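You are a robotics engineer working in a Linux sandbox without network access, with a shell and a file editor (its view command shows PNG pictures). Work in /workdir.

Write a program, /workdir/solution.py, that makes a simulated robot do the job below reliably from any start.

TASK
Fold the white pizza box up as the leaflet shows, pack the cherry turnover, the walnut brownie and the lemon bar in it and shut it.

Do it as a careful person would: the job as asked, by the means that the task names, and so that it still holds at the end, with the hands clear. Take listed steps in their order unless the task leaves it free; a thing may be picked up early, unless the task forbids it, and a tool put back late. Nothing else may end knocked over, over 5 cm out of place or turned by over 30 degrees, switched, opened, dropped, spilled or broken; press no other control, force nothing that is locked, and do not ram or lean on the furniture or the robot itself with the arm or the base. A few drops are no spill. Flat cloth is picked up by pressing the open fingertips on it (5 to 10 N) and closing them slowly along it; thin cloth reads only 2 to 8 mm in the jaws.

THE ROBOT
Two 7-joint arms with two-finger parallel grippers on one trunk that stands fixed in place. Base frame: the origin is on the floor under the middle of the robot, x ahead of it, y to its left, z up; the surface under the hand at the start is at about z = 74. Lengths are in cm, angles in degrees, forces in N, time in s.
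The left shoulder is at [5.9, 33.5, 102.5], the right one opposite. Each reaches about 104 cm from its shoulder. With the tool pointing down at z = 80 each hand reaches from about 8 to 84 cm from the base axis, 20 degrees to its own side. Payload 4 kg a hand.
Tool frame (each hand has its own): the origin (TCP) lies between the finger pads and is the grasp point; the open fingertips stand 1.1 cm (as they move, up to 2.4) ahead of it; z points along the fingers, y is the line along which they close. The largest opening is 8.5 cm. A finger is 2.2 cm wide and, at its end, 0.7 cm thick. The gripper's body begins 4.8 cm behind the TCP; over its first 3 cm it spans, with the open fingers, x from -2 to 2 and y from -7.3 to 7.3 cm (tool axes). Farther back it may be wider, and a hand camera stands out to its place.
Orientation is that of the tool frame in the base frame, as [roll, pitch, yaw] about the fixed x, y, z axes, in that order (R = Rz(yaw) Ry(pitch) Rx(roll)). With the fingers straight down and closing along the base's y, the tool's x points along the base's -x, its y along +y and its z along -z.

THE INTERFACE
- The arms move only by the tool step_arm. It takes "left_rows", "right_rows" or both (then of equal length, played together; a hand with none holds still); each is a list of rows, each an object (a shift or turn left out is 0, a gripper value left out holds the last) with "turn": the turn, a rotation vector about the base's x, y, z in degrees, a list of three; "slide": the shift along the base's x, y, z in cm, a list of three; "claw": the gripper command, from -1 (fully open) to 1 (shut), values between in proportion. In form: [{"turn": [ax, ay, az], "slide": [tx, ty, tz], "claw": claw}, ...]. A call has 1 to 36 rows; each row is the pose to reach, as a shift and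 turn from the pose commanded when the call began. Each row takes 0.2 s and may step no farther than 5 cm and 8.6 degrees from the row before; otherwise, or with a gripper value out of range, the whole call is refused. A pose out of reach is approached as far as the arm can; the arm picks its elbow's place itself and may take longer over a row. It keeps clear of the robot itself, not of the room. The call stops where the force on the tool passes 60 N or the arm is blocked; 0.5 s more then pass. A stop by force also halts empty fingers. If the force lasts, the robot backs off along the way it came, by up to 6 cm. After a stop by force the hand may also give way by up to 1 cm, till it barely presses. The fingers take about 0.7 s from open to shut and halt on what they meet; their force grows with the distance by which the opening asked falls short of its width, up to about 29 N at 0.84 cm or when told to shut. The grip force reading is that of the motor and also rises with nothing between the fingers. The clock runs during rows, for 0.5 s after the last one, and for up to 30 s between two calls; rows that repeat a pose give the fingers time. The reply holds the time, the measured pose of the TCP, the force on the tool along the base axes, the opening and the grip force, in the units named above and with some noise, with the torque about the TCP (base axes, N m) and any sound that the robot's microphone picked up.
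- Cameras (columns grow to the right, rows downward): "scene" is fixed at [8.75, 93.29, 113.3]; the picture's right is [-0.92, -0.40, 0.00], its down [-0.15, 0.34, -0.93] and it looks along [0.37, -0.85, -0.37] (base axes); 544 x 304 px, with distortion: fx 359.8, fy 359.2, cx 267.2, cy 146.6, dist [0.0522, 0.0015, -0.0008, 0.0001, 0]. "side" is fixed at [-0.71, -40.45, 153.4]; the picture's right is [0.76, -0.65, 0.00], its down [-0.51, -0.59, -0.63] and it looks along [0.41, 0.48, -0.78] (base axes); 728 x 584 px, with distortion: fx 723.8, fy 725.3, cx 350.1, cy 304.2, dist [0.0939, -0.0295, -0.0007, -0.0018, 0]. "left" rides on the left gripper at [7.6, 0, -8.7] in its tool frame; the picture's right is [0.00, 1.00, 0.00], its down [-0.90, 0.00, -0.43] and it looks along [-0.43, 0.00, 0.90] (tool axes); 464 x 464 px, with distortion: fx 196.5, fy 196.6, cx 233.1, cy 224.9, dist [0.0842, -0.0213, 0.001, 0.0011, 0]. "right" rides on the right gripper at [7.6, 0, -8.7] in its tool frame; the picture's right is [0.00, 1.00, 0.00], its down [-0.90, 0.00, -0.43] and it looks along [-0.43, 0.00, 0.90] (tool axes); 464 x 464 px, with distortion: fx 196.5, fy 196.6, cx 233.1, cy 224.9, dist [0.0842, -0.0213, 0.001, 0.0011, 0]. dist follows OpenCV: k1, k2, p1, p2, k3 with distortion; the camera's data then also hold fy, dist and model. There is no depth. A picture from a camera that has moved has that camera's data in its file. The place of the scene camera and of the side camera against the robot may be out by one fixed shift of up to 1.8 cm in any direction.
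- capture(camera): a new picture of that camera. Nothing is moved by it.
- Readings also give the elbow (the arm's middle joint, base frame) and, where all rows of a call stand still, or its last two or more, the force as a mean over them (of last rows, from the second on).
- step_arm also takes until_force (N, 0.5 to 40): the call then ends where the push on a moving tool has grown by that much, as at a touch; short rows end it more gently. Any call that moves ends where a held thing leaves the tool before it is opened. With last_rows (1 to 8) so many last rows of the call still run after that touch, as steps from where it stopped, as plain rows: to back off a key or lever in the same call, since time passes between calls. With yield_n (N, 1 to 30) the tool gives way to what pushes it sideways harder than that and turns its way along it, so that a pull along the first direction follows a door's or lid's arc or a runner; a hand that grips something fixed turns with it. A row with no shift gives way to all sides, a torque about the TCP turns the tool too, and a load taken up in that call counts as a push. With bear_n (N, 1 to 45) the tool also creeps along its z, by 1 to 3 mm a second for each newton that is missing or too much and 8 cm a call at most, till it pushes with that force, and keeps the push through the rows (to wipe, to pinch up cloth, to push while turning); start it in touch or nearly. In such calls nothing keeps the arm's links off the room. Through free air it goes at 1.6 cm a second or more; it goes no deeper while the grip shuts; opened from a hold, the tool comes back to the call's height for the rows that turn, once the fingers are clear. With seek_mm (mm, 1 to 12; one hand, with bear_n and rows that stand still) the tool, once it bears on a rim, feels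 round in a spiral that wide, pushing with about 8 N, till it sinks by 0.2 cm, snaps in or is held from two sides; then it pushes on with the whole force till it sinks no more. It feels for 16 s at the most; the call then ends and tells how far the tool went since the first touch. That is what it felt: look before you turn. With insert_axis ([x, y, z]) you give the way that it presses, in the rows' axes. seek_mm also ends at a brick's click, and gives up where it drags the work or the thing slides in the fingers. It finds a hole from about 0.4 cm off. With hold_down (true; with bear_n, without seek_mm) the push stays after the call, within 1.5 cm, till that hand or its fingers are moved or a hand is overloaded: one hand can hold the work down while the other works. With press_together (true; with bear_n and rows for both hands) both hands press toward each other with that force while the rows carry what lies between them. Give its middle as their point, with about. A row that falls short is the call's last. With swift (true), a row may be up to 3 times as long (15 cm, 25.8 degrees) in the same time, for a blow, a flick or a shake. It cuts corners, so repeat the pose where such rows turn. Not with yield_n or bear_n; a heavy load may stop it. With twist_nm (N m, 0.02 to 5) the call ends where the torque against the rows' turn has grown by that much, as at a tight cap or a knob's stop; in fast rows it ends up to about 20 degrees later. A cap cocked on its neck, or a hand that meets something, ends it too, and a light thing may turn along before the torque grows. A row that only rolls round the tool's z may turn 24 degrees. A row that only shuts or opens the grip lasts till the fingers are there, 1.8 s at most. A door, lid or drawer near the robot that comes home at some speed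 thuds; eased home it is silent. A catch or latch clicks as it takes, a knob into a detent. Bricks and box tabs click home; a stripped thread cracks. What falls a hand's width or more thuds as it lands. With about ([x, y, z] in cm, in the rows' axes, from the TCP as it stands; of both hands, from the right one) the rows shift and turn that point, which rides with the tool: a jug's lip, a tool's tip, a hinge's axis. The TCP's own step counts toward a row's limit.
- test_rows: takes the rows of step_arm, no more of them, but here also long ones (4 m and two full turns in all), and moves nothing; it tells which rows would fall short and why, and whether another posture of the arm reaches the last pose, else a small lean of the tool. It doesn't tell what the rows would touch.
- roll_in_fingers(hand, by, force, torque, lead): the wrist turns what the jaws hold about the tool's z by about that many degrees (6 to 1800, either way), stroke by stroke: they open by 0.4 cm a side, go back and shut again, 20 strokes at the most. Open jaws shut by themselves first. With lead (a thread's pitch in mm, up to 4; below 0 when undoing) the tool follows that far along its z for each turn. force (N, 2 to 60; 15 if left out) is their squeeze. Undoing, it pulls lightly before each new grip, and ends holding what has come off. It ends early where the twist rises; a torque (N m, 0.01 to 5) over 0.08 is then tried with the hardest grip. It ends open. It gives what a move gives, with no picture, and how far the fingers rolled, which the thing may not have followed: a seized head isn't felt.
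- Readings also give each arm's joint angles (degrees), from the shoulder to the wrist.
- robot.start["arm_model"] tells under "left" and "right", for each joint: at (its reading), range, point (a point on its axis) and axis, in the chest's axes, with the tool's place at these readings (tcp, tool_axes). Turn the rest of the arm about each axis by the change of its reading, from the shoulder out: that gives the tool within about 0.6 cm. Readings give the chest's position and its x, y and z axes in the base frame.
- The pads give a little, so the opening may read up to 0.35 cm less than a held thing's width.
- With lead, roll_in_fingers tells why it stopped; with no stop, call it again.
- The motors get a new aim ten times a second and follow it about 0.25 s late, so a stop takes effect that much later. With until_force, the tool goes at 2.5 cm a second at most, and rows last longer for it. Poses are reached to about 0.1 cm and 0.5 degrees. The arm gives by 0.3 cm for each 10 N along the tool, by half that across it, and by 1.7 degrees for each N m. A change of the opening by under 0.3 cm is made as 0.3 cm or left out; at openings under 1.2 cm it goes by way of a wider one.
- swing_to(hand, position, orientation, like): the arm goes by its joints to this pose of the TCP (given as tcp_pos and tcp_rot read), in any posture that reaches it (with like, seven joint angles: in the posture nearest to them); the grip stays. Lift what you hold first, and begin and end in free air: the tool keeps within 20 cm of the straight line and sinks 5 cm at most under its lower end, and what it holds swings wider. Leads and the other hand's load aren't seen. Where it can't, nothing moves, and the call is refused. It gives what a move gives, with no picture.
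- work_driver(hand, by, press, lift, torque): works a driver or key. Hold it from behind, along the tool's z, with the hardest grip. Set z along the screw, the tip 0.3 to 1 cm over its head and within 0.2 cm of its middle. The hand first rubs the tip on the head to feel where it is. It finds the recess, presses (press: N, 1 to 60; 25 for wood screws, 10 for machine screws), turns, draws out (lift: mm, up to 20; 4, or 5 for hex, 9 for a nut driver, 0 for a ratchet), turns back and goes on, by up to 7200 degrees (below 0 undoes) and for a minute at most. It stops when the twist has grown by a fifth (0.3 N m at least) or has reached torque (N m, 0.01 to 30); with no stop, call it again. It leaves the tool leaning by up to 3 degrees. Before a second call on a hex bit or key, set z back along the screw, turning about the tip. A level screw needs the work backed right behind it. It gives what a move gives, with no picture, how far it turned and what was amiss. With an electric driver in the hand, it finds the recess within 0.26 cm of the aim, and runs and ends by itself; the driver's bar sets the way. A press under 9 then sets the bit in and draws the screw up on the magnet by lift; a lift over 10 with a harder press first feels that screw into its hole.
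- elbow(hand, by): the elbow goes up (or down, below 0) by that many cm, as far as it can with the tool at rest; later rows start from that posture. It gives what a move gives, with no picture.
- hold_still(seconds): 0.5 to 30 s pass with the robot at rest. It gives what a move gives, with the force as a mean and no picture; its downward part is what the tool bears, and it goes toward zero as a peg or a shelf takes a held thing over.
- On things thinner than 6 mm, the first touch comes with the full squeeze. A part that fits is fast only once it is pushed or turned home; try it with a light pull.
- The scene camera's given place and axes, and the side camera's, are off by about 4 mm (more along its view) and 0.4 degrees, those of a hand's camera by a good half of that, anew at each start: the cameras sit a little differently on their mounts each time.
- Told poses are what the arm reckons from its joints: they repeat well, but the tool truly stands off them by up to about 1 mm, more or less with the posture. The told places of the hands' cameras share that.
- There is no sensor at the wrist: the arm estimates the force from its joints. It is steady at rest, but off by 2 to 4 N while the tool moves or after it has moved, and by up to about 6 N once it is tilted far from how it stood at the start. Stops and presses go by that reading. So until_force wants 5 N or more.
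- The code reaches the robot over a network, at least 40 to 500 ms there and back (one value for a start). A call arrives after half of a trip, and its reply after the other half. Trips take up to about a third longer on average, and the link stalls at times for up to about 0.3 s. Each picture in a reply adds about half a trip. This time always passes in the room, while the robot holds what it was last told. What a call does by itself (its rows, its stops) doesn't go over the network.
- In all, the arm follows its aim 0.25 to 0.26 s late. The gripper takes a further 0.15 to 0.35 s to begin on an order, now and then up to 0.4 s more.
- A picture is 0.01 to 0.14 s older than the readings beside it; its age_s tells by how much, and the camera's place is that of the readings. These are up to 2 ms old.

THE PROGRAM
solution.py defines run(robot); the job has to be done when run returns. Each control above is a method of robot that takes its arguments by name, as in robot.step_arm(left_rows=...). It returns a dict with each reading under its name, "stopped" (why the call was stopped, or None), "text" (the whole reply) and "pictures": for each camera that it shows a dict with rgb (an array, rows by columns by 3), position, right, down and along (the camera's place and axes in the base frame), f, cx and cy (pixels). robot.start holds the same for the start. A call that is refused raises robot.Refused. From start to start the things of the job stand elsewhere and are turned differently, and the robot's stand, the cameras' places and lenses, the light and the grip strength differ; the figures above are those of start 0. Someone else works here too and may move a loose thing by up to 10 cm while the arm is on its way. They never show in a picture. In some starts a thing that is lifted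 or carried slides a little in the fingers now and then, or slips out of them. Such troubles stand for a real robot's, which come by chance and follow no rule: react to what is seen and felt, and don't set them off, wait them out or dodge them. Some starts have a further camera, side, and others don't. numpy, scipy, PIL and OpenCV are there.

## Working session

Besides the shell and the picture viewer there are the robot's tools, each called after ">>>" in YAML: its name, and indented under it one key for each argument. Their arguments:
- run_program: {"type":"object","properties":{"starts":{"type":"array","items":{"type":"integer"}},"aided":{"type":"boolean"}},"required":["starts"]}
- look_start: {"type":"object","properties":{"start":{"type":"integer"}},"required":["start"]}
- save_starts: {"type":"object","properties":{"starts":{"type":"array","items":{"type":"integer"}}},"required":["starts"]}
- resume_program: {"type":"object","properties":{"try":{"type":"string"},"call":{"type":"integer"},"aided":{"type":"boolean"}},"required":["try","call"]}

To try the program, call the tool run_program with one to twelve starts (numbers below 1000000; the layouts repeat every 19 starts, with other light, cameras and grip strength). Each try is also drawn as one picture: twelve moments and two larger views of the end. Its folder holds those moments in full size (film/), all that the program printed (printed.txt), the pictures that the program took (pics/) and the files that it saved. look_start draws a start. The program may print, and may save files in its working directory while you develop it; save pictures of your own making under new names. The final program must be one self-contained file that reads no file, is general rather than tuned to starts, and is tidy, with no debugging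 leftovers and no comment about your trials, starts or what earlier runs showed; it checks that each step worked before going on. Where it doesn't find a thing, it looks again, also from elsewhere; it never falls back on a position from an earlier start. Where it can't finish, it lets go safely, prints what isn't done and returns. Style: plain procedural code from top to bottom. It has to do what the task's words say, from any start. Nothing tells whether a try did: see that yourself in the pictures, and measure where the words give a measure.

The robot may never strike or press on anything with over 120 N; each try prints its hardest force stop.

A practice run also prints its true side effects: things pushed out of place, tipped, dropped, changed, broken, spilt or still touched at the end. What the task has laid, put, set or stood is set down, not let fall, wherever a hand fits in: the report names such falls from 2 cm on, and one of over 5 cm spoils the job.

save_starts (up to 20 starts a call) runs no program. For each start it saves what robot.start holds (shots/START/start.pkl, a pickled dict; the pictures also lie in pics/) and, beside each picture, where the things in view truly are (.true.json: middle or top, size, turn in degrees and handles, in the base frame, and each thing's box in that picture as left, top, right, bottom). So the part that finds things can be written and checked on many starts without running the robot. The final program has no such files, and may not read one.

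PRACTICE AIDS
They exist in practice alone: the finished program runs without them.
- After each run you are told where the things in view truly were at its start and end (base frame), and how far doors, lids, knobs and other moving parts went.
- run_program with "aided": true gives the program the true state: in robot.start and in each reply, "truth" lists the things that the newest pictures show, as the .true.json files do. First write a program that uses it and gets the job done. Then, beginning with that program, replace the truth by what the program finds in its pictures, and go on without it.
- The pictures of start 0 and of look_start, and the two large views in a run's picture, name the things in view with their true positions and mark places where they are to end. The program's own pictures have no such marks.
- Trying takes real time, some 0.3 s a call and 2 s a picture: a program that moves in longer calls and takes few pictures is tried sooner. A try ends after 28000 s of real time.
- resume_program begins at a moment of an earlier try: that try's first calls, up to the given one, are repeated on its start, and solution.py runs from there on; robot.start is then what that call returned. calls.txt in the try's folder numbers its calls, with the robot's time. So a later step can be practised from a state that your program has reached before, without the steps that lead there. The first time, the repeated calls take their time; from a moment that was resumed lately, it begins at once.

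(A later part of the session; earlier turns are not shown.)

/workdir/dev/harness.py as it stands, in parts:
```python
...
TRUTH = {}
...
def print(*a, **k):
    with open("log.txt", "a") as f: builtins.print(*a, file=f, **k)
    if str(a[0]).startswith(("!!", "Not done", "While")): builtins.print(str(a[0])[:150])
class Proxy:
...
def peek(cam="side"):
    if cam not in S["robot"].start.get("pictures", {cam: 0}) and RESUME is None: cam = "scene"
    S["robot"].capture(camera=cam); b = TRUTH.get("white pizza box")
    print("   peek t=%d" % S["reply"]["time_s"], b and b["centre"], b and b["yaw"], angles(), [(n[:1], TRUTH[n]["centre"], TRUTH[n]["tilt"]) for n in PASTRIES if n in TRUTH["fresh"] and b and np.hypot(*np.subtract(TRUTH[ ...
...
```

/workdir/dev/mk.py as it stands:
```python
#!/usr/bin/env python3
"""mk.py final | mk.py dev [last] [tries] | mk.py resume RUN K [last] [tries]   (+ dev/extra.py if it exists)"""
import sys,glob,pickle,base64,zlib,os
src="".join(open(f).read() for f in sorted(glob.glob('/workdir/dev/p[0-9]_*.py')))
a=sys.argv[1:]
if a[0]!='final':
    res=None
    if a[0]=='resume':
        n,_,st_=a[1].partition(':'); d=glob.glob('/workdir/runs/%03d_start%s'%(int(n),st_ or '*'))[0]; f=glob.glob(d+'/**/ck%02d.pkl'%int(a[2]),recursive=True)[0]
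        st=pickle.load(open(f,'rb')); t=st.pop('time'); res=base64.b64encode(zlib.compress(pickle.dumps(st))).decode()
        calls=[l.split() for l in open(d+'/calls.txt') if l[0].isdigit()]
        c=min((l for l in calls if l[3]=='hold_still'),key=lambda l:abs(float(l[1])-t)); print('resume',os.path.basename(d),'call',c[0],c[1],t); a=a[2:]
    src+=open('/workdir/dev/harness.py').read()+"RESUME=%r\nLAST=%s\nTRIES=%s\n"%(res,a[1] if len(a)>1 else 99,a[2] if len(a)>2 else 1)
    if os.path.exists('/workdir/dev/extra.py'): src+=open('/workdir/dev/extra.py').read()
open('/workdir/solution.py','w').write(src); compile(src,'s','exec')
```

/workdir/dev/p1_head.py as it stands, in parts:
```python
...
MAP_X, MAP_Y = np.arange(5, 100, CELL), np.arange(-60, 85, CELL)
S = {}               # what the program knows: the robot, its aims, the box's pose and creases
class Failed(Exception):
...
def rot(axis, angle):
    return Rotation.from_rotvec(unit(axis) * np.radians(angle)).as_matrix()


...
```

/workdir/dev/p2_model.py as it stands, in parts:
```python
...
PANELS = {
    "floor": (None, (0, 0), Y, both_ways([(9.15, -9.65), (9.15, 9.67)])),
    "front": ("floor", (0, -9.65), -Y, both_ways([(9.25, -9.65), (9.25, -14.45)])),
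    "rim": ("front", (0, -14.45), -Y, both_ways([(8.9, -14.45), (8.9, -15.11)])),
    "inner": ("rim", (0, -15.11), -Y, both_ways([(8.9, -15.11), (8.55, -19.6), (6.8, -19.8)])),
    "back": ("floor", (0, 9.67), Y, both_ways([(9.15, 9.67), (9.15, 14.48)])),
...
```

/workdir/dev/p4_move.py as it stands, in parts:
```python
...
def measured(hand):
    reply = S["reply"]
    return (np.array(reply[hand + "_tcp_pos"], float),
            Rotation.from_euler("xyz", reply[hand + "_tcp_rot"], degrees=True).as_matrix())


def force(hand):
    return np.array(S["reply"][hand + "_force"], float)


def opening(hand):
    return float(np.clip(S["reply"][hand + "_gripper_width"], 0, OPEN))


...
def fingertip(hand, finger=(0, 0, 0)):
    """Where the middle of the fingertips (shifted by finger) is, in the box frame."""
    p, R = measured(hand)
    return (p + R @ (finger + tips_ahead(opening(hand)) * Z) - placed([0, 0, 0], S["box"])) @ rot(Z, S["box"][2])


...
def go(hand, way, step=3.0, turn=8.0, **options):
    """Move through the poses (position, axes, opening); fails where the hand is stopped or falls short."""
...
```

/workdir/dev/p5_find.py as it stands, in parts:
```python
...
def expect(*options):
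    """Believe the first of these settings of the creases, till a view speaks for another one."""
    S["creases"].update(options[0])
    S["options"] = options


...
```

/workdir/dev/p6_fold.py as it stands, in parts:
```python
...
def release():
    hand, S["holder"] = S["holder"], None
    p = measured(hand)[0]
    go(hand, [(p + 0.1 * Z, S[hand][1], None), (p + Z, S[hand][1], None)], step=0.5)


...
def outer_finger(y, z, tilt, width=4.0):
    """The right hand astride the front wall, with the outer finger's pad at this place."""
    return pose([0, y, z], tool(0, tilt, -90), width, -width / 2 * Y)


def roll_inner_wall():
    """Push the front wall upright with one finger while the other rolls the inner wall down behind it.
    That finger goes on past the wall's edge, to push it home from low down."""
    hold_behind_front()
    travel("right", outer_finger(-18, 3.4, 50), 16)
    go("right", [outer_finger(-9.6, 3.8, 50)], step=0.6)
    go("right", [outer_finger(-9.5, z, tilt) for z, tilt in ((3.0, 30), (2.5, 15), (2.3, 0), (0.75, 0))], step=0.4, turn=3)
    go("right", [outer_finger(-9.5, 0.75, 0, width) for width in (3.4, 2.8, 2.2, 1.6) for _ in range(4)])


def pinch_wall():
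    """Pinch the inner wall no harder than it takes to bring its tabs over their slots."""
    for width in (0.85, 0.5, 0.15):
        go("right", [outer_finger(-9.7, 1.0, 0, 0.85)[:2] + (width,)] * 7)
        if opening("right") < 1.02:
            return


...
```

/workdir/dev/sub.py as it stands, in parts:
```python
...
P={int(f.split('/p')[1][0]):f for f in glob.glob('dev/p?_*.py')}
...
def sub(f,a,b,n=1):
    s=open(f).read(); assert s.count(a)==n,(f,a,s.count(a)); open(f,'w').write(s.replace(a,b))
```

View /tmp/m.png

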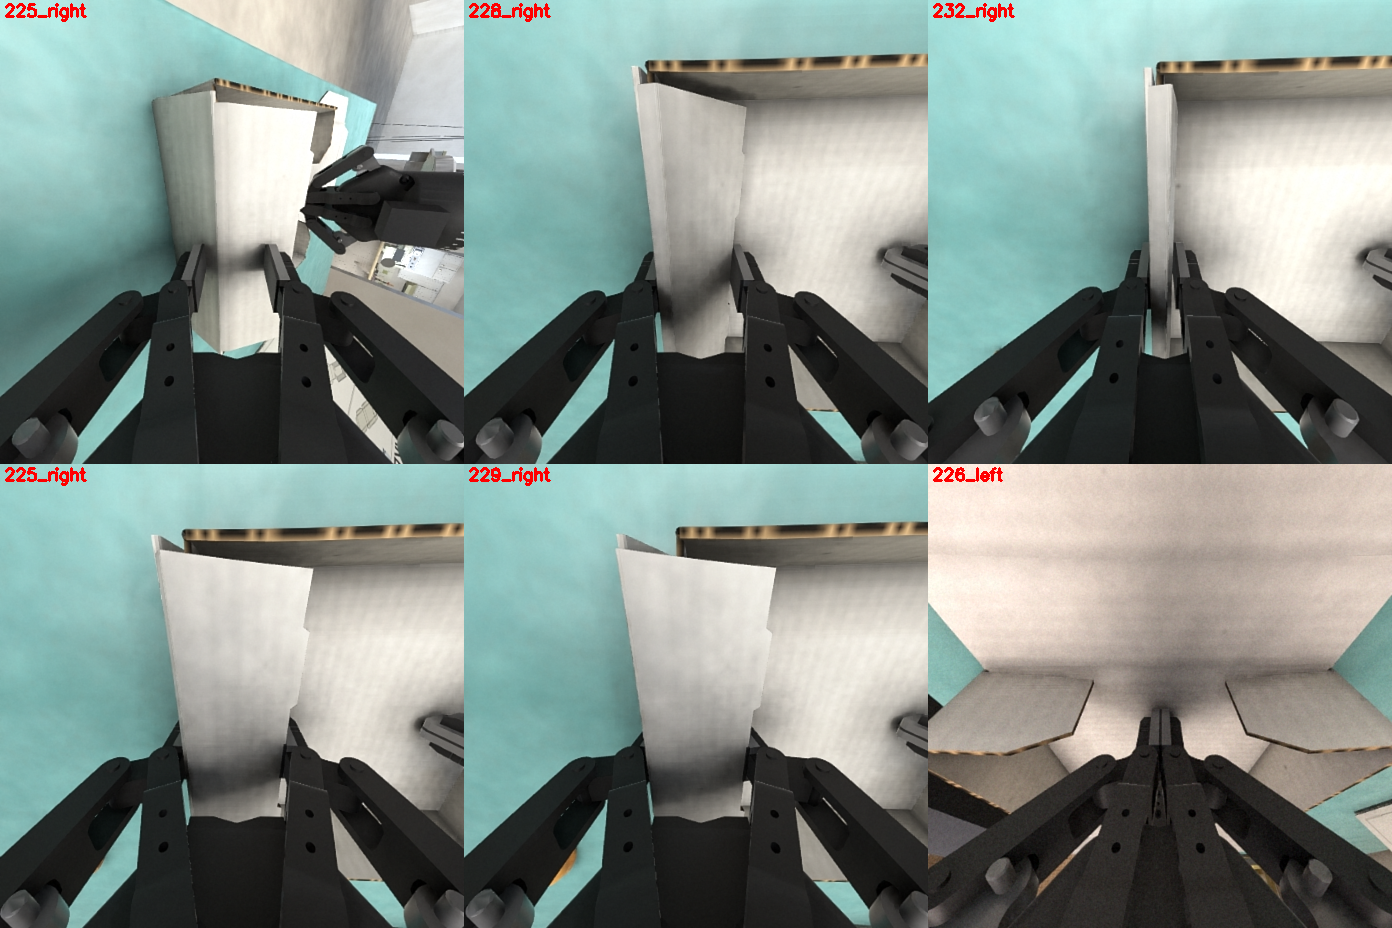

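```bash
cd /workdir; python3 - <<'EOF'
import glob
for d in sorted(glob.glob('runs/04[78]_*')+glob.glob('runs/05[23]_*')):
    L=[l.split() for l in open(d+'/calls.txt') if l[0].isdigit()]
    caps=[i for i,l in enumerate(L) if l[3]=='capture']
    # the first long stretch without capture (>=20 calls) is the locking
    for a,b in zip(caps,caps[1:]):
        if b-a>=19:
            print(d[5:],L[a][0],b-a,' '.join('%.1f'%(float(L[i][1])-float(L[i-1][1])) for i in range(a+3,min(b,a+17))), 'RETRY' if 'tabs' in open(d+'/printed.txt').read() else ''); break
EOF
```

```text
047_start200 168 25 3.8 5.8 3.4 1.4 1.6 2.9 2.0 3.7 1.6 1.0 1.6 1.8 0.9 1.0 
047_start201 178 23 3.8 5.7 4.5 2.2 2.0 3.8 1.6 1.0 1.6 1.8 1.2 0.9 1.9 2.4 
047_start202 181 23 3.7 4.8 3.9 3.1 1.8 3.7 1.4 0.9 1.4 1.7 0.8 0.9 1.8 2.5 
047_start203 169 23 3.9 5.6 4.1 2.7 2.1 4.0 1.7 1.1 1.6 1.9 1.1 1.0 2.0 2.7 
047_start204 167 25 3.5 4.8 3.3 1.4 1.4 1.9 1.8 3.6 1.3 0.8 1.2 1.5 0.8 0.8 
047_start205 194 24 3.6 5.5 4.3 2.6 2.2 2.5 3.6 1.4 0.8 1.4 1.6 0.8 0.8 1.8 
047_start206 168 24 3.8 5.5 4.5 2.2 2.6 2.0 4.0 1.7 1.2 1.6 1.8 1.0 1.0 2.0 
047_start207 179 48 3.7 5.2 4.0 1.8 1.3 1.4 2.2 2.2 2.0 3.7 1.6 0.9 1.7 1.8 
047_start208 202 47 3.6 5.0 3.8 2.0 2.0 2.0 1.8 3.6 1.4 0.8 1.4 1.8 0.8 0.8 RETRY
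047_start209 178 24 3.5 4.8 4.3 2.0 1.9 1.8 3.6 1.3 0.8 1.4 1.5 0.8 0.8 1.8 
048_start210 178 23 3.7 5.5 4.5 2.6 2.0 3.7 1.5 0.9 1.6 1.8 0.9 0.8 2.8 2.5 
048_start211 181 47 3.7 5.3 3.9 2.1 2.1 2.1 1.9 3.8 1.5 1.0 1.5 1.7 0.9 0.9 RETRY
048_start212 179 26 3.6 5.3 1.6 1.2 3.0 2.0 2.2 1.8 3.6 1.6 0.8 1.4 1.6 0.8 
048_start213 167 25 3.6 5.4 5.1 3.1 1.3 0.8 1.9 3.6 1.5 0.9 1.4 1.7 0.8 0.9 
048_start214 168 24 3.7 4.9 3.9 3.0 2.6 1.9 3.7 1.5 0.9 1.6 1.7 0.9 1.0 1.9 
048_start215 168 47 3.8 5.0 4.6 2.2 2.2 2.2 2.0 4.6 1.6 1.0 1.6 2.0 1.0 1.0 RETRY
048_start216 168 25 3.6 5.3 3.7 3.0 1.2 0.7 1.8 3.5 1.3 0.8 1.3 1.6 0.7 0.8 
048_start217 178 24 3.6 5.1 4.3 2.4 2.2 1.7 3.5 1.4 0.7 1.4 1.5 0.8 0.7 1.6 
048_start218 168 24 3.8 5.5 4.0 2.7 2.6 2.3 3.8 1.6 1.0 1.6 1.8 1.2 1.0 1.8 
052_start219 168 25 3.8 5.7 4.0 2.8 1.6 1.0 1.9 3.8 1.5 1.0 1.5 1.8 1.1 1.0 
052_start220 178 24 3.7 5.0 3.8 2.0 1.9 3.6 1.4 0.8 1.4 2.9 2.0 0.9 0.8 1.8 
052_start221 181 25 3.6 4.8 4.4 2.6 1.2 0.9 2.3 4.0 1.6 0.9 1.4 1.6 1.1 0.8 
052_start222 169 24 3.6 5.7 3.8 2.0 2.5 1.8 3.7 1.4 0.9 1.2 1.6 0.8 0.8 2.6 
052_start223 168 35 4.1 5.3 4.8 2.4 2.3 2.5 2.4 4.0 1.9 1.2 1.9 2.0 1.2 1.2 
052_start224 178 25 3.7 5.0 1.6 1.2 3.0 2.0 1.9 3.6 1.4 0.8 1.3 1.7 1.0 0.8 
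052_start225 167 25 3.8 5.6 2.7 1.6 2.5 2.2 2.1 3.9 1.6 1.1 1.6 1.9 1.0 1.1 
052_start226 179 25 3.7 4.8 4.4 2.0 2.1 2.1 1.9 3.6 1.5 0.9 1.4 1.7 0.8 0.9 
052_start227 168 25 3.7 5.5 3.8 2.1 2.0 2.5 1.9 3.6 1.4 0.8 1.5 1.6 0.9 0.8 
053_start228 178 26 3.8 5.1 2.5 1.7 2.4 2.9 2.2 2.1 3.9 1.7 1.0 1.7 1.8 1.1 
053_start229 190 23 3.8 5.8 4.0 2.7 2.0 3.9 1.6 1.0 2.1 1.8 1.0 1.0 2.8 2.6 
053_start230 181 25 3.6 5.3 3.8 2.0 1.8 3.9 1.4 0.8 1.4 2.9 1.0 2.0 0.8 0.8 
053_start231 179 23 3.6 5.4 3.7 2.0 1.7 4.3 1.3 0.8 1.3 1.6 0.8 0.7 1.8 2.3 
053_start232 167 25 3.5 5.0 1.4 1.2 3.8 1.9 1.8 3.7 1.4 0.7 1.4 1.6 0.7 0.8 
053_start233 179 47 3.9 6.1 4.1 2.3 2.3 2.3 2.1 3.9 1.7 1.1 1.7 1.9 1.4 1.0 RETRY
053_start234 168 25 3.6 4.9 1.6 1.5 3.8 2.5 1.9 3.6 1.4 0.9 2.0 1.6 0.8 0.9 
053_start235 168 35 3.6 5.0 3.8 2.0 2.5 2.1 1.8 3.6 1.4 0.8 1.4 1.7 1.0 0.8 
053_start236 178 25 3.7 5.5 4.1 2.2 2.1 2.6 1.9 3.7 1.5 1.0 1.5 1.7 0.9 0.9 
053_start237 167 24 3.6 5.6 3.9 2.0 2.1 1.9 3.7 1.5 0.8 1.5 2.2 0.9 0.8 1.7 
```

```bash
cd /workdir; cat > dev/x_roll.py <<'EOF'

def show(tag):
    print("   .", tag, "tip", fingertip("right"), "open %.2f" % opening("right"), "grip %.0f" % S["reply"]["right_finger_force"], "F", force("right") @ rot(Z, S["box"][2]), end=" ")
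    peek()
    builtins.print(tag, "tip", fingertip("right")[1:], "open %.2f" % opening("right"), "F", force("right")[1:], [round(TRUTH[n]["now"]) for n in ("front wall", "wall top", "inner wall")])
def run(robot):
    S.update(robot=Proxy(robot), reply=robot.start, mount={}, creases=dict.fromkeys(PANELS, 0), packed={}, holder=None, load=False, clicks=0, edge=0, clear=np.zeros((len(MAP_X), len(MAP_Y)), bool))
    S["box"] = np.array(BOX)
    S["left"] = measured("left"); S["right"] = outer_finger(-9.6, 3.8, 50)[:2]
    S["box"] = S["box"] + [0, BIAS, 0]
    if VARIANT == "old":
        go("right", [outer_finger(-9.5, z, tilt) for z, tilt in ((3.0, 30), (2.5, 15), (2.3, 0), (0.75, 0))], step=0.4, turn=3)
        show("rolled")
        go("right", [outer_finger(-9.5, 0.75, 0, width) for width in (3.4, 2.8, 2.2, 1.6) for _ in range(4)])
    else:
        go("right", [outer_finger(-9.5, *place) for place in ((3.0, 30, 4.0), (2.6, 18, 4.0), (2.4, 9, 3.65), (2.2, 0, 3.3), (1.5, 0, 2.95), (0.75, 0, 2.6))], step=0.25, turn=3)
        show("rolled")
        go("right", [outer_finger(-9.5, 0.75, 0, width) for width in (2.1, 1.6) for _ in range(4)])
    show("closed")
    go("right", [outer_finger(-9.7, 1.0, 0, 0.85)] * 7)
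    show("pinch")
EOF
cat > dev/xr.sh <<'EOF'
#!/bin/bash
cd /workdir; cp dev/x_roll.py dev/extra.py; echo "VARIANT='$1'; BIAS=$2; BOX=${3:-[44.8, 20.1, 0]}" >> dev/extra.py; python3 dev/mk.py dev
EOF
chmod +x dev/xr.sh; dev/xr.sh old 0
```

```text
(no output)
```

>>> resume_program:
  try: "053_start233"
  call: 182
  aided: true

```text
start 233: the program ran to its end; ended at 564 s after 6 calls; force stops 0; side effects: pie box is still touched; pie box front is still touched; pie box inner is still touched; picture: runs/057_start233/film.png
truly, at the start (base frame, cm): white pizza box middle [49.3, 17.8, 74.1], turned -16.0 degrees; cherry turnover middle [60.3, -2.5, 75.0], turned -10.0 degrees; white pizza box inside top [49.4, 18.0, 74.3], turned -16.0 degrees; walnut brownie middle [69.4, -12.1, 74.9], turned 168.0 degrees; lemon bar middle [42.9, -8.3, 75.0], turned -20.0 degrees; white pizza box back wall middle [52.7, 29.4, 74.1], turned to -0.0 degrees (shut 90.0, open 0.0); white pizza box lid middle [55.9, 40.5, 74.1], turned to 0.0 degrees (shut 90.0, open 0.0); white pizza box left back ear middle [41.6, 32.6, 74.1], turned to 0.0 degrees (shut 90.0, open 0.0); white pizza box left lid wing middle [45.8, 43.8, 74.1], turned to 0.0 degrees (shut 90.0, open 0.0); white pizza box inner wall middle [44.5, 1.0, 74.1], turned to 0.0 degrees (shut 90.0, open 0.0); white pizza box right back ear middle [63.8, 26.2, 74.1], turned to 0.0 degrees (shut 90.0, open 0.0); white pizza box right front ear middle [57.1, 2.9, 74.1], turned to -0.0 degrees (shut 90.0, open 0.0); white pizza box right lid wing middle [66.1, 37.9, 74.1], turned to 0.0 degrees (shut 90.0, open 0.0); white pizza box wall top middle [45.2, 3.6, 74.1], turned to -0.0 degrees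 (shut 90.0, open 0.0); white pizza box left side middle [38.2, 21.0, 74.1], turned to 0.0 degrees (shut 90.0, open 0.0); white pizza box lid flap middle [59.0, 51.2, 74.1], turned to 0.0 degrees (shut 90.0, open 0.0)
truly, at the end (base frame, cm): white pizza box middle [44.8, 20.1, 74.1], turned 0.0 degrees; cherry turnover middle [60.3, -2.5, 75.0], turned -10.0 degrees; white pizza box inside top [44.8, 20.3, 74.3], turned 0.0 degrees; lemon bar middle [42.9, -8.3, 75.0], turned -20.0 degrees; white pizza box inner wall middle [44.8, 11.1, 76.9], turned to 113.9 degrees (shut 90.0, open 0.0); white pizza box front wall middle [44.9, 10.5, 76.6], turned to 90.2 degrees (shut 90.0, open 0.0); white pizza box wall top middle [44.8, 10.8, 79.1], turned to 65.9 degrees (shut 90.0, open 0.0); white pizza box left front ear middle [38.5, 10.8, 76.6], turned to 89.7 degrees (shut 90.0, open 0.0); white pizza box right front ear middle [51.2, 10.8, 76.6], turned to 89.7 degrees (shut 90.0, open 0.0); white pizza box back wall middle [44.8, 32.2, 74.2], turned to 0.4 degrees (shut 90.0, open 0.0); white pizza box right back ear middle [51.4, 29.2, 76.6], turned to 95.3 degrees (shut 90.0, open 0.0); white pizza box left back ear middle [38.3, 29.3, 76.6], turned to 94.0 degrees (shut 90.0, open 0.0); white pizza box right side middle [54.1, 20.1, 76.6], turned to 88.2 degrees (shut 90.0, open 0.0); white pizza box left side middle [35.6, 20.1, 76.6], turned to 88.2 degrees (shut 90.0, open 0.0); white pizza box lid middle [44.8, 43.8, 74.2], turned to -0.4 degrees (shut 90.0, open 0.0); white pizza box right lid wing middle [55.4, 44.1, 74.2], turned to 0.1 degrees (shut 90.0, open 0.0)
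truly, parts that move: white pizza box back wall turns from 90 (shut) to 0 (open) degrees: -0 at the start, -0 to 0.4 on the way, 0.4 at the end; white pizza box lid turns from 90 (shut) to 0 (open) degrees: 0 at the start, -0.4 to 0 on the way, -0.4 at the end; white pizza box left back ear turns from 90 (shut) to 0 (open) degrees: 0 at the start, 0 to 94 on the way, 94 at the end; white pizza box left lid wing turns from 90 (shut) to 0 (open) degrees: 0 at the start, 0 to 0 on the way, 0 at the end; white pizza box inner wall turns from 90 (shut) to 0 (open) degrees: 0 at the start, 0 to 113.9 on the way, 113.9 at the end; white pizza box right back ear turns from 90 (shut) to 0 (open) degrees: 0 at the start, 0 to 95.3 on the way, 95.3 at the end; white pizza box right front ear turns from 90 (shut) to 0 (open) degrees: -0 at the start, -0 to 93.6 on the way, 89.7 at the end; white pizza box right lid wing turns from 90 (shut) to 0 (open) degrees: 0 at the start, 0 to 0.1 on the way, 0.1 at the end
rolled tip [-7.74  0.92] open 4.08 F [-2.3  3.6] [89, 65, 70]
closed tip [-9.04  0.68] open 1.48 F [-4.5  1.4] [90, 66, 107]
pinch tip [-9.31  0.78] open 0.91 F [ 2.2 -7.2] [90, 66, 114]
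```

```bash
cd /workdir; dev/xr.sh new 0
```

```text
(no output)
```

>>> resume_program:
  try: "053_start233"
  call: 182
  aided: true

```text
start 233: the program ran to its end; ended at 563 s after 6 calls; force stops 0; side effects: pie box is still touched; pie box front is still touched; pie box inner is still touched; picture: runs/058_start233/film.png
truly, at the start (base frame, cm): white pizza box middle [49.3, 17.8, 74.1], turned -16.0 degrees; cherry turnover middle [60.3, -2.5, 75.0], turned -10.0 degrees; white pizza box inside top [49.4, 18.0, 74.3], turned -16.0 degrees; walnut brownie middle [69.4, -12.1, 74.9], turned 168.0 degrees; lemon bar middle [42.9, -8.3, 75.0], turned -20.0 degrees; white pizza box back wall middle [52.7, 29.4, 74.1], turned to -0.0 degrees (shut 90.0, open 0.0); white pizza box lid middle [55.9, 40.5, 74.1], turned to 0.0 degrees (shut 90.0, open 0.0); white pizza box left back ear middle [41.6, 32.6, 74.1], turned to 0.0 degrees (shut 90.0, open 0.0); white pizza box left lid wing middle [45.8, 43.8, 74.1], turned to 0.0 degrees (shut 90.0, open 0.0); white pizza box inner wall middle [44.5, 1.0, 74.1], turned to 0.0 degrees (shut 90.0, open 0.0); white pizza box right back ear middle [63.8, 26.2, 74.1], turned to 0.0 degrees (shut 90.0, open 0.0); white pizza box right front ear middle [57.1, 2.9, 74.1], turned to -0.0 degrees (shut 90.0, open 0.0); white pizza box right lid wing middle [66.1, 37.9, 74.1], turned to 0.0 degrees (shut 90.0, open 0.0); white pizza box wall top middle [45.2, 3.6, 74.1], turned to -0.0 degrees (shut 90.0, open 0.0); white pizza box left side middle [38.2, 21.0, 74.1], turned to 0.0 degrees (shut 90.0, open 0.0); white pizza box lid flap middle [59.0, 51.2, 74.1], turned to 0.0 degrees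 (shut 90.0, open 0.0)
truly, at the end (base frame, cm): white pizza box middle [44.8, 20.1, 74.1], turned 0.0 degrees; cherry turnover middle [60.3, -2.5, 75.0], turned -10.0 degrees; white pizza box inside top [44.8, 20.3, 74.3], turned 0.0 degrees; lemon bar middle [42.9, -8.3, 75.0], turned -20.0 degrees; white pizza box inner wall middle [44.8, 11.1, 76.9], turned to 118.6 degrees (shut 90.0, open 0.0); white pizza box front wall middle [44.8, 10.5, 76.6], turned to 90.5 degrees (shut 90.0, open 0.0); white pizza box wall top middle [44.8, 10.8, 79.1], turned to 60.8 degrees (shut 90.0, open 0.0); white pizza box left front ear middle [38.5, 10.8, 76.7], turned to 90.0 degrees (shut 90.0, open 0.0); white pizza box right front ear middle [51.2, 10.8, 76.7], turned to 90.0 degrees (shut 90.0, open 0.0); white pizza box back wall middle [44.8, 32.2, 74.2], turned to 0.4 degrees (shut 90.0, open 0.0); white pizza box right back ear middle [51.4, 29.2, 76.6], turned to 95.3 degrees (shut 90.0, open 0.0); white pizza box left back ear middle [38.3, 29.2, 76.6], turned to 94.0 degrees (shut 90.0, open 0.0); white pizza box right side middle [54.1, 20.1, 76.6], turned to 88.0 degrees (shut 90.0, open 0.0); white pizza box left side middle [35.6, 20.1, 76.6], turned to 87.9 degrees (shut 90.0, open 0.0); white pizza box lid middle [44.8, 43.7, 74.2], turned to -0.4 degrees (shut 90.0, open 0.0); white pizza box right lid wing middle [55.4, 44.1, 74.2], turned to 0.1 degrees (shut 90.0, open 0.0)
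truly, parts that move: white pizza box back wall turns from 90 (shut) to 0 (open) degrees: -0 at the start, -0 to 0.4 on the way, 0.4 at the end; white pizza box lid turns from 90 (shut) to 0 (open) degrees: 0 at the start, -0.4 to 0 on the way, -0.4 at the end; white pizza box left back ear turns from 90 (shut) to 0 (open) degrees: 0 at the start, 0 to 94 on the way, 94 at the end; white pizza box left lid wing turns from 90 (shut) to 0 (open) degrees: 0 at the start, 0 to 0 on the way, 0 at the end; white pizza box inner wall turns from 90 (shut) to 0 (open) degrees: 0 at the start, 0 to 118.6 on the way, 118.6 at the end; white pizza box right back ear turns from 90 (shut) to 0 (open) degrees: 0 at the start, 0 to 95.3 on the way, 95.3 at the end; white pizza box right front ear turns from 90 (shut) to 0 (open) degrees: -0 at the start, -0 to 93.6 on the way, 90 at the end; white pizza box right lid wing turns from 90 (shut) to 0 (open) degrees: 0 at the start, 0 to 0.1 on the way, 0.1 at the end
rolled tip [-8.42  0.99] open 2.72 F [-2.8  6.2] [90, 63, 93]
closed tip [-8.99  0.76] open 1.60 F [-3.3  2.2] [90, 60, 110]
pinch tip [-9.32  0.88] open 0.91 F [ 1.3 -3.3] [90, 61, 119]
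```

```bash
cd /workdir; dev/xr.sh old 0.4
```

```text
(no output)
```

>>> resume_program:
  try: "053_start233"
  call: 182
  aided: true

```text
start 233: the program ran to its end; ended at 564 s after 6 calls; force stops 0; side effects: pie box is still touched; pie box front is still touched; pie box inner is still touched; picture: runs/059_start233/film.png
truly, at the start (base frame, cm): white pizza box middle [49.3, 17.8, 74.1], turned -16.0 degrees; cherry turnover middle [60.3, -2.5, 75.0], turned -10.0 degrees; white pizza box inside top [49.4, 18.0, 74.3], turned -16.0 degrees; walnut brownie middle [69.4, -12.1, 74.9], turned 168.0 degrees; lemon bar middle [42.9, -8.3, 75.0], turned -20.0 degrees; white pizza box back wall middle [52.7, 29.4, 74.1], turned to -0.0 degrees (shut 90.0, open 0.0); white pizza box lid middle [55.9, 40.5, 74.1], turned to 0.0 degrees (shut 90.0, open 0.0); white pizza box left back ear middle [41.6, 32.6, 74.1], turned to 0.0 degrees (shut 90.0, open 0.0); white pizza box left lid wing middle [45.8, 43.8, 74.1], turned to 0.0 degrees (shut 90.0, open 0.0); white pizza box inner wall middle [44.5, 1.0, 74.1], turned to 0.0 degrees (shut 90.0, open 0.0); white pizza box right back ear middle [63.8, 26.2, 74.1], turned to 0.0 degrees (shut 90.0, open 0.0); white pizza box right front ear middle [57.1, 2.9, 74.1], turned to -0.0 degrees (shut 90.0, open 0.0); white pizza box right lid wing middle [66.1, 37.9, 74.1], turned to 0.0 degrees (shut 90.0, open 0.0); white pizza box wall top middle [45.2, 3.6, 74.1], turned to -0.0 degrees (shut 90.0, open 0.0); white pizza box left side middle [38.2, 21.0, 74.1], turned to 0.0 degrees (shut 90.0, open 0.0); white pizza box lid flap middle [59.0, 51.2, 74.1], turned to 0.0 degrees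 (shut 90.0, open 0.0)
truly, at the end (base frame, cm): white pizza box middle [44.9, 20.2, 74.1], turned 0.0 degrees; cherry turnover middle [60.3, -2.5, 75.0], turned -10.0 degrees; white pizza box inside top [44.9, 20.3, 74.3], turned 0.0 degrees; lemon bar middle [42.9, -8.3, 75.0], turned -20.0 degrees; white pizza box inner wall middle [44.9, 11.2, 76.9], turned to 120.1 degrees (shut 90.0, open 0.0); white pizza box front wall middle [44.9, 10.5, 76.6], turned to 90.5 degrees (shut 90.0, open 0.0); white pizza box wall top middle [44.9, 10.8, 79.1], turned to 58.0 degrees (shut 90.0, open 0.0); white pizza box right front ear middle [51.2, 10.8, 76.7], turned to 90.0 degrees (shut 90.0, open 0.0); white pizza box left front ear middle [38.5, 10.8, 76.7], turned to 90.0 degrees (shut 90.0, open 0.0); white pizza box back wall middle [44.8, 32.2, 74.2], turned to 0.4 degrees (shut 90.0, open 0.0); white pizza box right back ear middle [51.4, 29.2, 76.6], turned to 95.3 degrees (shut 90.0, open 0.0); white pizza box left back ear middle [38.3, 29.3, 76.6], turned to 94.0 degrees (shut 90.0, open 0.0); white pizza box right side middle [54.1, 20.2, 76.6], turned to 87.9 degrees (shut 90.0, open 0.0); white pizza box left side middle [35.6, 20.1, 76.6], turned to 87.8 degrees (shut 90.0, open 0.0); white pizza box lid middle [44.8, 43.8, 74.2], turned to -0.4 degrees (shut 90.0, open 0.0); white pizza box right lid wing middle [55.4, 44.1, 74.2], turned to 0.1 degrees (shut 90.0, open 0.0)
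truly, parts that move: white pizza box back wall turns from 90 (shut) to 0 (open) degrees: -0 at the start, -0 to 0.4 on the way, 0.4 at the end; white pizza box lid turns from 90 (shut) to 0 (open) degrees: 0 at the start, -0.4 to 0 on the way, -0.4 at the end; white pizza box left back ear turns from 90 (shut) to 0 (open) degrees: 0 at the start, 0 to 94 on the way, 94 at the end; white pizza box left lid wing turns from 90 (shut) to 0 (open) degrees: 0 at the start, 0 to 0 on the way, 0 at the end; white pizza box inner wall turns from 90 (shut) to 0 (open) degrees: 0 at the start, 0 to 120.4 on the way, 120.1 at the end; white pizza box right back ear turns from 90 (shut) to 0 (open) degrees: 0 at the start, 0 to 95.3 on the way, 95.3 at the end; white pizza box right front ear turns from 90 (shut) to 0 (open) degrees: -0 at the start, -0 to 93.6 on the way, 90 at the end; white pizza box right lid wing turns from 90 (shut) to 0 (open) degrees: 0 at the start, 0 to 0.1 on the way, 0.1 at the end
rolled tip [-8.19  1.83] open 4.64 F [-14.3  19.2] [91, 52, 96]
closed tip [-9.24  0.88] open 1.77 F [-9.4  5.3] [90, 54, 113]
pinch tip [-9.62  0.86] open 1.04 F [-2.1 -1.1] [90, 58, 120]
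```

```bash
cd /workdir; dev/xr.sh new 0.4
```

```text
(no output)
```

>>> resume_program:
  try: "053_start233"
  call: 182
  aided: true

```text
start 233: the program ran to its end; ended at 563 s after 6 calls; force stops 0; side effects: pie box is still touched; pie box front is still touched; pie box inner is still touched; picture: runs/060_start233/film.png
truly, at the start (base frame, cm): white pizza box middle [49.3, 17.8, 74.1], turned -16.0 degrees; cherry turnover middle [60.3, -2.5, 75.0], turned -10.0 degrees; white pizza box inside top [49.4, 18.0, 74.3], turned -16.0 degrees; walnut brownie middle [69.4, -12.1, 74.9], turned 168.0 degrees; lemon bar middle [42.9, -8.3, 75.0], turned -20.0 degrees; white pizza box back wall middle [52.7, 29.4, 74.1], turned to -0.0 degrees (shut 90.0, open 0.0); white pizza box lid middle [55.9, 40.5, 74.1], turned to 0.0 degrees (shut 90.0, open 0.0); white pizza box left back ear middle [41.6, 32.6, 74.1], turned to 0.0 degrees (shut 90.0, open 0.0); white pizza box left lid wing middle [45.8, 43.8, 74.1], turned to 0.0 degrees (shut 90.0, open 0.0); white pizza box inner wall middle [44.5, 1.0, 74.1], turned to 0.0 degrees (shut 90.0, open 0.0); white pizza box right back ear middle [63.8, 26.2, 74.1], turned to 0.0 degrees (shut 90.0, open 0.0); white pizza box right front ear middle [57.1, 2.9, 74.1], turned to -0.0 degrees (shut 90.0, open 0.0); white pizza box right lid wing middle [66.1, 37.9, 74.1], turned to 0.0 degrees (shut 90.0, open 0.0); white pizza box wall top middle [45.2, 3.6, 74.1], turned to -0.0 degrees (shut 90.0, open 0.0); white pizza box left side middle [38.2, 21.0, 74.1], turned to 0.0 degrees (shut 90.0, open 0.0); white pizza box lid flap middle [59.0, 51.2, 74.1], turned to 0.0 degrees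 (shut 90.0, open 0.0)
truly, at the end (base frame, cm): white pizza box middle [44.8, 20.2, 74.1], turned 0.0 degrees; cherry turnover middle [60.3, -2.5, 75.0], turned -10.0 degrees; white pizza box inside top [44.8, 20.3, 74.3], turned 0.0 degrees; lemon bar middle [42.9, -8.3, 75.0], turned -20.0 degrees; white pizza box inner wall middle [44.9, 11.2, 76.9], turned to 120.1 degrees (shut 90.0, open 0.0); white pizza box front wall middle [44.9, 10.5, 76.6], turned to 90.5 degrees (shut 90.0, open 0.0); white pizza box wall top middle [44.9, 10.8, 79.1], turned to 57.5 degrees (shut 90.0, open 0.0); white pizza box right front ear middle [51.2, 10.8, 76.7], turned to 90.0 degrees (shut 90.0, open 0.0); white pizza box left front ear middle [38.5, 10.8, 76.7], turned to 90.0 degrees (shut 90.0, open 0.0); white pizza box back wall middle [44.8, 32.2, 74.2], turned to 0.4 degrees (shut 90.0, open 0.0); white pizza box right back ear middle [51.4, 29.2, 76.6], turned to 95.3 degrees (shut 90.0, open 0.0); white pizza box left back ear middle [38.3, 29.3, 76.6], turned to 94.0 degrees (shut 90.0, open 0.0); white pizza box right side middle [54.1, 20.2, 76.6], turned to 87.9 degrees (shut 90.0, open 0.0); white pizza box left side middle [35.6, 20.1, 76.6], turned to 87.9 degrees (shut 90.0, open 0.0); white pizza box lid middle [44.8, 43.8, 74.2], turned to -0.4 degrees (shut 90.0, open 0.0); white pizza box right lid wing middle [55.4, 44.1, 74.2], turned to 0.1 degrees (shut 90.0, open 0.0)
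truly, parts that move: white pizza box back wall turns from 90 (shut) to 0 (open) degrees: -0 at the start, -0 to 0.4 on the way, 0.4 at the end; white pizza box lid turns from 90 (shut) to 0 (open) degrees: 0 at the start, -0.4 to 0 on the way, -0.4 at the end; white pizza box left back ear turns from 90 (shut) to 0 (open) degrees: 0 at the start, 0 to 94 on the way, 94 at the end; white pizza box left lid wing turns from 90 (shut) to 0 (open) degrees: 0 at the start, 0 to 0 on the way, 0 at the end; white pizza box inner wall turns from 90 (shut) to 0 (open) degrees: 0 at the start, 0 to 120.4 on the way, 120.1 at the end; white pizza box right back ear turns from 90 (shut) to 0 (open) degrees: 0 at the start, 0 to 95.3 on the way, 95.3 at the end; white pizza box right front ear turns from 90 (shut) to 0 (open) degrees: -0 at the start, -0 to 93.6 on the way, 90 at the end; white pizza box right lid wing turns from 90 (shut) to 0 (open) degrees: 0 at the start, 0 to 0.1 on the way, 0.1 at the end
rolled tip [-8.73  1.32] open 2.83 F [-8.7 10.4] [91, 53, 100]
closed tip [-9.23  0.92] open 1.81 F [-7.3  4.6] [90, 54, 113]
pinch tip [-9.61  0.89] open 1.04 F [-2.4  0.2] [90, 57, 120]
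```

```bash
cd /workdir; dev/xr.sh old -0.4
```

```text
(no output)
```

>>> resume_program:
  try: "053_start233"
  call: 182
  aided: true

```text
start 233: the program ran to its end; ended at 564 s after 6 calls; force stops 0; side effects: pie box is still touched; pie box front is still touched; pie box inner is still touched; picture: runs/061_start233/film.png
truly, at the start (base frame, cm): white pizza box middle [49.3, 17.8, 74.1], turned -16.0 degrees; cherry turnover middle [60.3, -2.5, 75.0], turned -10.0 degrees; white pizza box inside top [49.4, 18.0, 74.3], turned -16.0 degrees; walnut brownie middle [69.4, -12.1, 74.9], turned 168.0 degrees; lemon bar middle [42.9, -8.3, 75.0], turned -20.0 degrees; white pizza box back wall middle [52.7, 29.4, 74.1], turned to -0.0 degrees (shut 90.0, open 0.0); white pizza box lid middle [55.9, 40.5, 74.1], turned to 0.0 degrees (shut 90.0, open 0.0); white pizza box left back ear middle [41.6, 32.6, 74.1], turned to 0.0 degrees (shut 90.0, open 0.0); white pizza box left lid wing middle [45.8, 43.8, 74.1], turned to 0.0 degrees (shut 90.0, open 0.0); white pizza box inner wall middle [44.5, 1.0, 74.1], turned to 0.0 degrees (shut 90.0, open 0.0); white pizza box right back ear middle [63.8, 26.2, 74.1], turned to 0.0 degrees (shut 90.0, open 0.0); white pizza box right front ear middle [57.1, 2.9, 74.1], turned to -0.0 degrees (shut 90.0, open 0.0); white pizza box right lid wing middle [66.1, 37.9, 74.1], turned to 0.0 degrees (shut 90.0, open 0.0); white pizza box wall top middle [45.2, 3.6, 74.1], turned to -0.0 degrees (shut 90.0, open 0.0); white pizza box left side middle [38.2, 21.0, 74.1], turned to 0.0 degrees (shut 90.0, open 0.0); white pizza box lid flap middle [59.0, 51.2, 74.1], turned to 0.0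 degrees (shut 90.0, open 0.0)
truly, at the end (base frame, cm): white pizza box middle [44.8, 20.0, 74.1], turned 0.0 degrees; cherry turnover middle [60.3, -2.5, 75.0], turned -10.0 degrees; white pizza box inside top [44.8, 20.2, 74.3], turned 0.0 degrees; lemon bar middle [42.9, -8.3, 75.0], turned -20.0 degrees; white pizza box inner wall middle [44.8, 11.1, 76.8], turned to 108.7 degrees (shut 90.0, open 0.0); white pizza box front wall middle [44.8, 10.4, 76.6], turned to 89.8 degrees (shut 90.0, open 0.0); white pizza box wall top middle [44.8, 10.7, 79.1], turned to 69.6 degrees (shut 90.0, open 0.0); white pizza box left front ear middle [38.6, 10.7, 76.5], turned to 89.6 degrees (shut 90.0, open 0.0); white pizza box right front ear middle [51.0, 10.7, 76.5], turned to 89.6 degrees (shut 90.0, open 0.0); white pizza box back wall middle [44.8, 32.1, 74.2], turned to 0.5 degrees (shut 90.0, open 0.0); white pizza box right back ear middle [51.3, 29.1, 76.5], turned to 95.3 degrees (shut 90.0, open 0.0); white pizza box left back ear middle [38.4, 29.2, 76.5], turned to 94.0 degrees (shut 90.0, open 0.0); white pizza box right side middle [54.0, 20.0, 76.6], turned to 90.2 degrees (shut 90.0, open 0.0); white pizza box left side middle [35.7, 20.0, 76.6], turned to 90.2 degrees (shut 90.0, open 0.0); white pizza box lid middle [44.8, 43.7, 74.2], turned to -0.5 degrees (shut 90.0, open 0.0); white pizza box right lid wing middle [55.4, 44.0, 74.2], turned to 0.1 degrees (shut 90.0, open 0.0)
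truly, parts that move: white pizza box back wall turns from 90 (shut) to 0 (open) degrees: -0 at the start, -0 to 0.5 on the way, 0.5 at the end; white pizza box lid turns from 90 (shut) to 0 (open) degrees: 0 at the start, -0.5 to 0 on the way, -0.5 at the end; white pizza box left back ear turns from 90 (shut) to 0 (open) degrees: 0 at the start, 0 to 94 on the way, 94 at the end; white pizza box left lid wing turns from 90 (shut) to 0 (open) degrees: 0 at the start, 0 to 0 on the way, 0 at the end; white pizza box inner wall turns from 90 (shut) to 0 (open) degrees: 0 at the start, 0 to 108.7 on the way, 108.7 at the end; white pizza box right back ear turns from 90 (shut) to 0 (open) degrees: 0 at the start, 0 to 95.3 on the way, 95.3 at the end; white pizza box right front ear turns from 90 (shut) to 0 (open) degrees: -0 at the start, -0 to 93.6 on the way, 89.6 at the end; white pizza box right lid wing turns from 90 (shut) to 0 (open) degrees: 0 at the start, 0 to 0.1 on the way, 0.1 at the end
rolled tip [-7.35  0.88] open 4.05 F [2.4 1.9] [90, 98, 40]
closed tip [-8.34  0.91] open 2.17 F [ 5.2 -0.6] [89, 88, 75]
pinch tip [-8.94  1.02] open 1.08 F [ 7.4 -3.3] [90, 70, 109]
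```

```bash
cd /workdir; dev/xr.sh new -0.4
```

```text
(no output)
```

>>> resume_program:
  try: "053_start233"
  call: 182
  aided: true

```text
start 233: the program ran to its end; ended at 567 s after 8 calls; force stops 0; side effects: pie box is still touched; pie box front is still touched; pie box inner is still touched; picture: runs/062_start233/film.png
truly, at the start (base frame, cm): white pizza box middle [49.3, 17.8, 74.1], turned -16.0 degrees; cherry turnover middle [60.3, -2.5, 75.0], turned -10.0 degrees; white pizza box inside top [49.4, 18.0, 74.3], turned -16.0 degrees; walnut brownie middle [69.4, -12.1, 74.9], turned 168.0 degrees; lemon bar middle [42.9, -8.3, 75.0], turned -20.0 degrees; white pizza box back wall middle [52.7, 29.4, 74.1], turned to -0.0 degrees (shut 90.0, open 0.0); white pizza box lid middle [55.9, 40.5, 74.1], turned to 0.0 degrees (shut 90.0, open 0.0); white pizza box left back ear middle [41.6, 32.6, 74.1], turned to 0.0 degrees (shut 90.0, open 0.0); white pizza box left lid wing middle [45.8, 43.8, 74.1], turned to 0.0 degrees (shut 90.0, open 0.0); white pizza box inner wall middle [44.5, 1.0, 74.1], turned to 0.0 degrees (shut 90.0, open 0.0); white pizza box right back ear middle [63.8, 26.2, 74.1], turned to 0.0 degrees (shut 90.0, open 0.0); white pizza box right front ear middle [57.1, 2.9, 74.1], turned to -0.0 degrees (shut 90.0, open 0.0); white pizza box right lid wing middle [66.1, 37.9, 74.1], turned to 0.0 degrees (shut 90.0, open 0.0); white pizza box wall top middle [45.2, 3.6, 74.1], turned to -0.0 degrees (shut 90.0, open 0.0); white pizza box left side middle [38.2, 21.0, 74.1], turned to 0.0 degrees (shut 90.0, open 0.0); white pizza box lid flap middle [59.0, 51.2, 74.1], turned to 0.0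 degrees (shut 90.0, open 0.0)
truly, at the end (base frame, cm): white pizza box middle [44.6, 19.3, 74.3], turned 0.0 degrees; cherry turnover middle [60.3, -2.5, 75.0], turned -10.0 degrees; white pizza box inside top [44.6, 19.5, 74.4], turned 0.0 degrees; lemon bar middle [42.9, -8.3, 75.0], turned -20.0 degrees; white pizza box inner wall middle [44.6, 10.8, 77.0], turned to 90.4 degrees (shut 90.0, open 0.0); white pizza box front wall middle [44.6, 9.7, 76.8], turned to 88.8 degrees (shut 90.0, open 0.0); white pizza box wall top middle [44.6, 10.0, 79.3], turned to 78.0 degrees (shut 90.0, open 0.0); white pizza box back wall middle [44.6, 31.4, 74.1], turned to 0.7 degrees (shut 90.0, open 0.0); white pizza box right front ear middle [50.9, 10.0, 76.8], turned to 89.5 degrees (shut 90.0, open 0.0); white pizza box left front ear middle [38.4, 10.0, 76.8], turned to 89.5 degrees (shut 90.0, open 0.0); white pizza box right back ear middle [51.1, 28.4, 76.5], turned to 95.2 degrees (shut 90.0, open 0.0); white pizza box left back ear middle [38.2, 28.5, 76.6], turned to 94.0 degrees (shut 90.0, open 0.0); white pizza box right side middle [53.8, 19.4, 76.7], turned to 90.1 degrees (shut 90.0, open 0.0); white pizza box left side middle [35.5, 19.4, 76.7], turned to 90.0 degrees (shut 90.0, open 0.0); white pizza box lid middle [44.6, 43.0, 74.1], turned to -0.0 degrees (shut 90.0, open 0.0); white pizza box right lid wing middle [55.2, 43.3, 74.2], turned to 0.1 degrees (shut 90.0, open 0.0)
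truly, parts that move: white pizza box back wall turns from 90 (shut) to 0 (open) degrees: -0 at the start, -0 to 0.7 on the way, 0.7 at the end; white pizza box lid turns from 90 (shut) to 0 (open) degrees: 0 at the start, -0.4 to 0 on the way, -0 at the end; white pizza box left back ear turns from 90 (shut) to 0 (open) degrees: 0 at the start, 0 to 94 on the way, 94 at the end; white pizza box left lid wing turns from 90 (shut) to 0 (open) degrees: 0 at the start, 0 to 0 on the way, 0 at the end; white pizza box inner wall turns from 90 (shut) to 0 (open) degrees: 0 at the start, 0 to 90.4 on the way, 90.4 at the end; white pizza box right back ear turns from 90 (shut) to 0 (open) degrees: 0 at the start, 0 to 95.3 on the way, 95.2 at the end; white pizza box right front ear turns from 90 (shut) to 0 (open) degrees: -0 at the start, -0 to 93.6 on the way, 89.5 at the end; white pizza box right lid wing turns from 90 (shut) to 0 (open) degrees: 0 at the start, 0 to 0.1 on the way, 0.1 at the end
rolled tip [-8.3   0.77] open 2.72 F [0.9 0.5] [89, 97, 60]
closed tip [-8.71  0.84] open 2.13 F [-1.4  1.5] [89, 85, 79]
pinch tip [-9.27  1.07] open 1.81 F [0.3 0.6] [89, 78, 90]
```

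```bash
cd /workdir; cat dev/sub.py; python3 - <<'EOF'
import sys; sys.path.insert(0,'dev')
from sub import *
sub(P[6], '''    """Push the front wall upright with one finger while the other rolls the inner wall down behind it.
    That finger goes on past the wall's edge, to push it home from low down."""
''', '''    """Push the front wall upright with one finger while the other rolls the inner wall down behind it.
    That finger closes in as it goes past the wall's edge, to keep it down and to push it home from low down."""
''')
sub(P[6], '''    go("right", [outer_finger(-9.5, z, tilt) for z, tilt in ((3.0, 30), (2.5, 15), (2.3, 0), (0.75, 0))], step=0.4, turn=3)
    go("right", [outer_finger(-9.5, 0.75, 0, width) for width in (3.4, 2.8, 2.2, 1.6) for _ in range(4)])
''', '''    way = (3.0, 30, 4.0), (2.6, 18, 4.0), (2.4, 9, 3.65), (2.2, 0, 3.3), (1.5, 0, 2.95), (0.75, 0, 2.6)
    go("right", [outer_finger(-9.45, z, tilt, width) for z, tilt, width in way], step=0.25, turn=3)
    go("right", [outer_finger(-9.5, 0.75, 0, width) for width in (2.1, 1.6) for _ in range(4)])
''')
sub(P[6], '''        if opening("right") < 1.02:
            return
''', '''        if opening("right") > 3.5:
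            raise Failed("the inner wall has sprung up between the fingers")
        if opening("right") < 1.02:
            return
''')
sub(P[6], '''        roll_inner_wall()
        pinch_wall()
        expect(sprung, locked)
        release()
''', '''        roll_inner_wall()
        expect(sprung, locked, dict(front=50, rim=15, inner=55))
        pinch_wall()
        release()
''')
EOF
cat > dev/extra.py <<'EOF'

_lock_front, _roll = lock_front, roll_inner_wall
def roll_inner_wall():
    if "first" in TRUTH:
        _roll(); print("   rolled", fingertip("right"), opening("right"), end=""); peek(); return
    TRUTH["first"] = 1
    S["box"] = np.array([44.8, 20.1, 0]); S["right"] = outer_finger(-9.5, 0.75, 0)[:2]
    go("right", [outer_finger(-9.5, 0.75, 0, width) for width in (2.1, 1.6) for _ in range(4)])
EOF
python3 dev/mk.py resume 54:233 6 6 3
```

```text
import glob
P={int(f.split('/p')[1][0]):f for f in glob.glob('dev/p?_*.py')}
H='dev/harness.py'
def sub(f,a,b,n=1):
    s=open(f).read(); assert s.count(a)==n,(f,a,s.count(a)); open(f,'w').write(s.replace(a,b))
resume 054_start233 call 186 545.2 545.2
```

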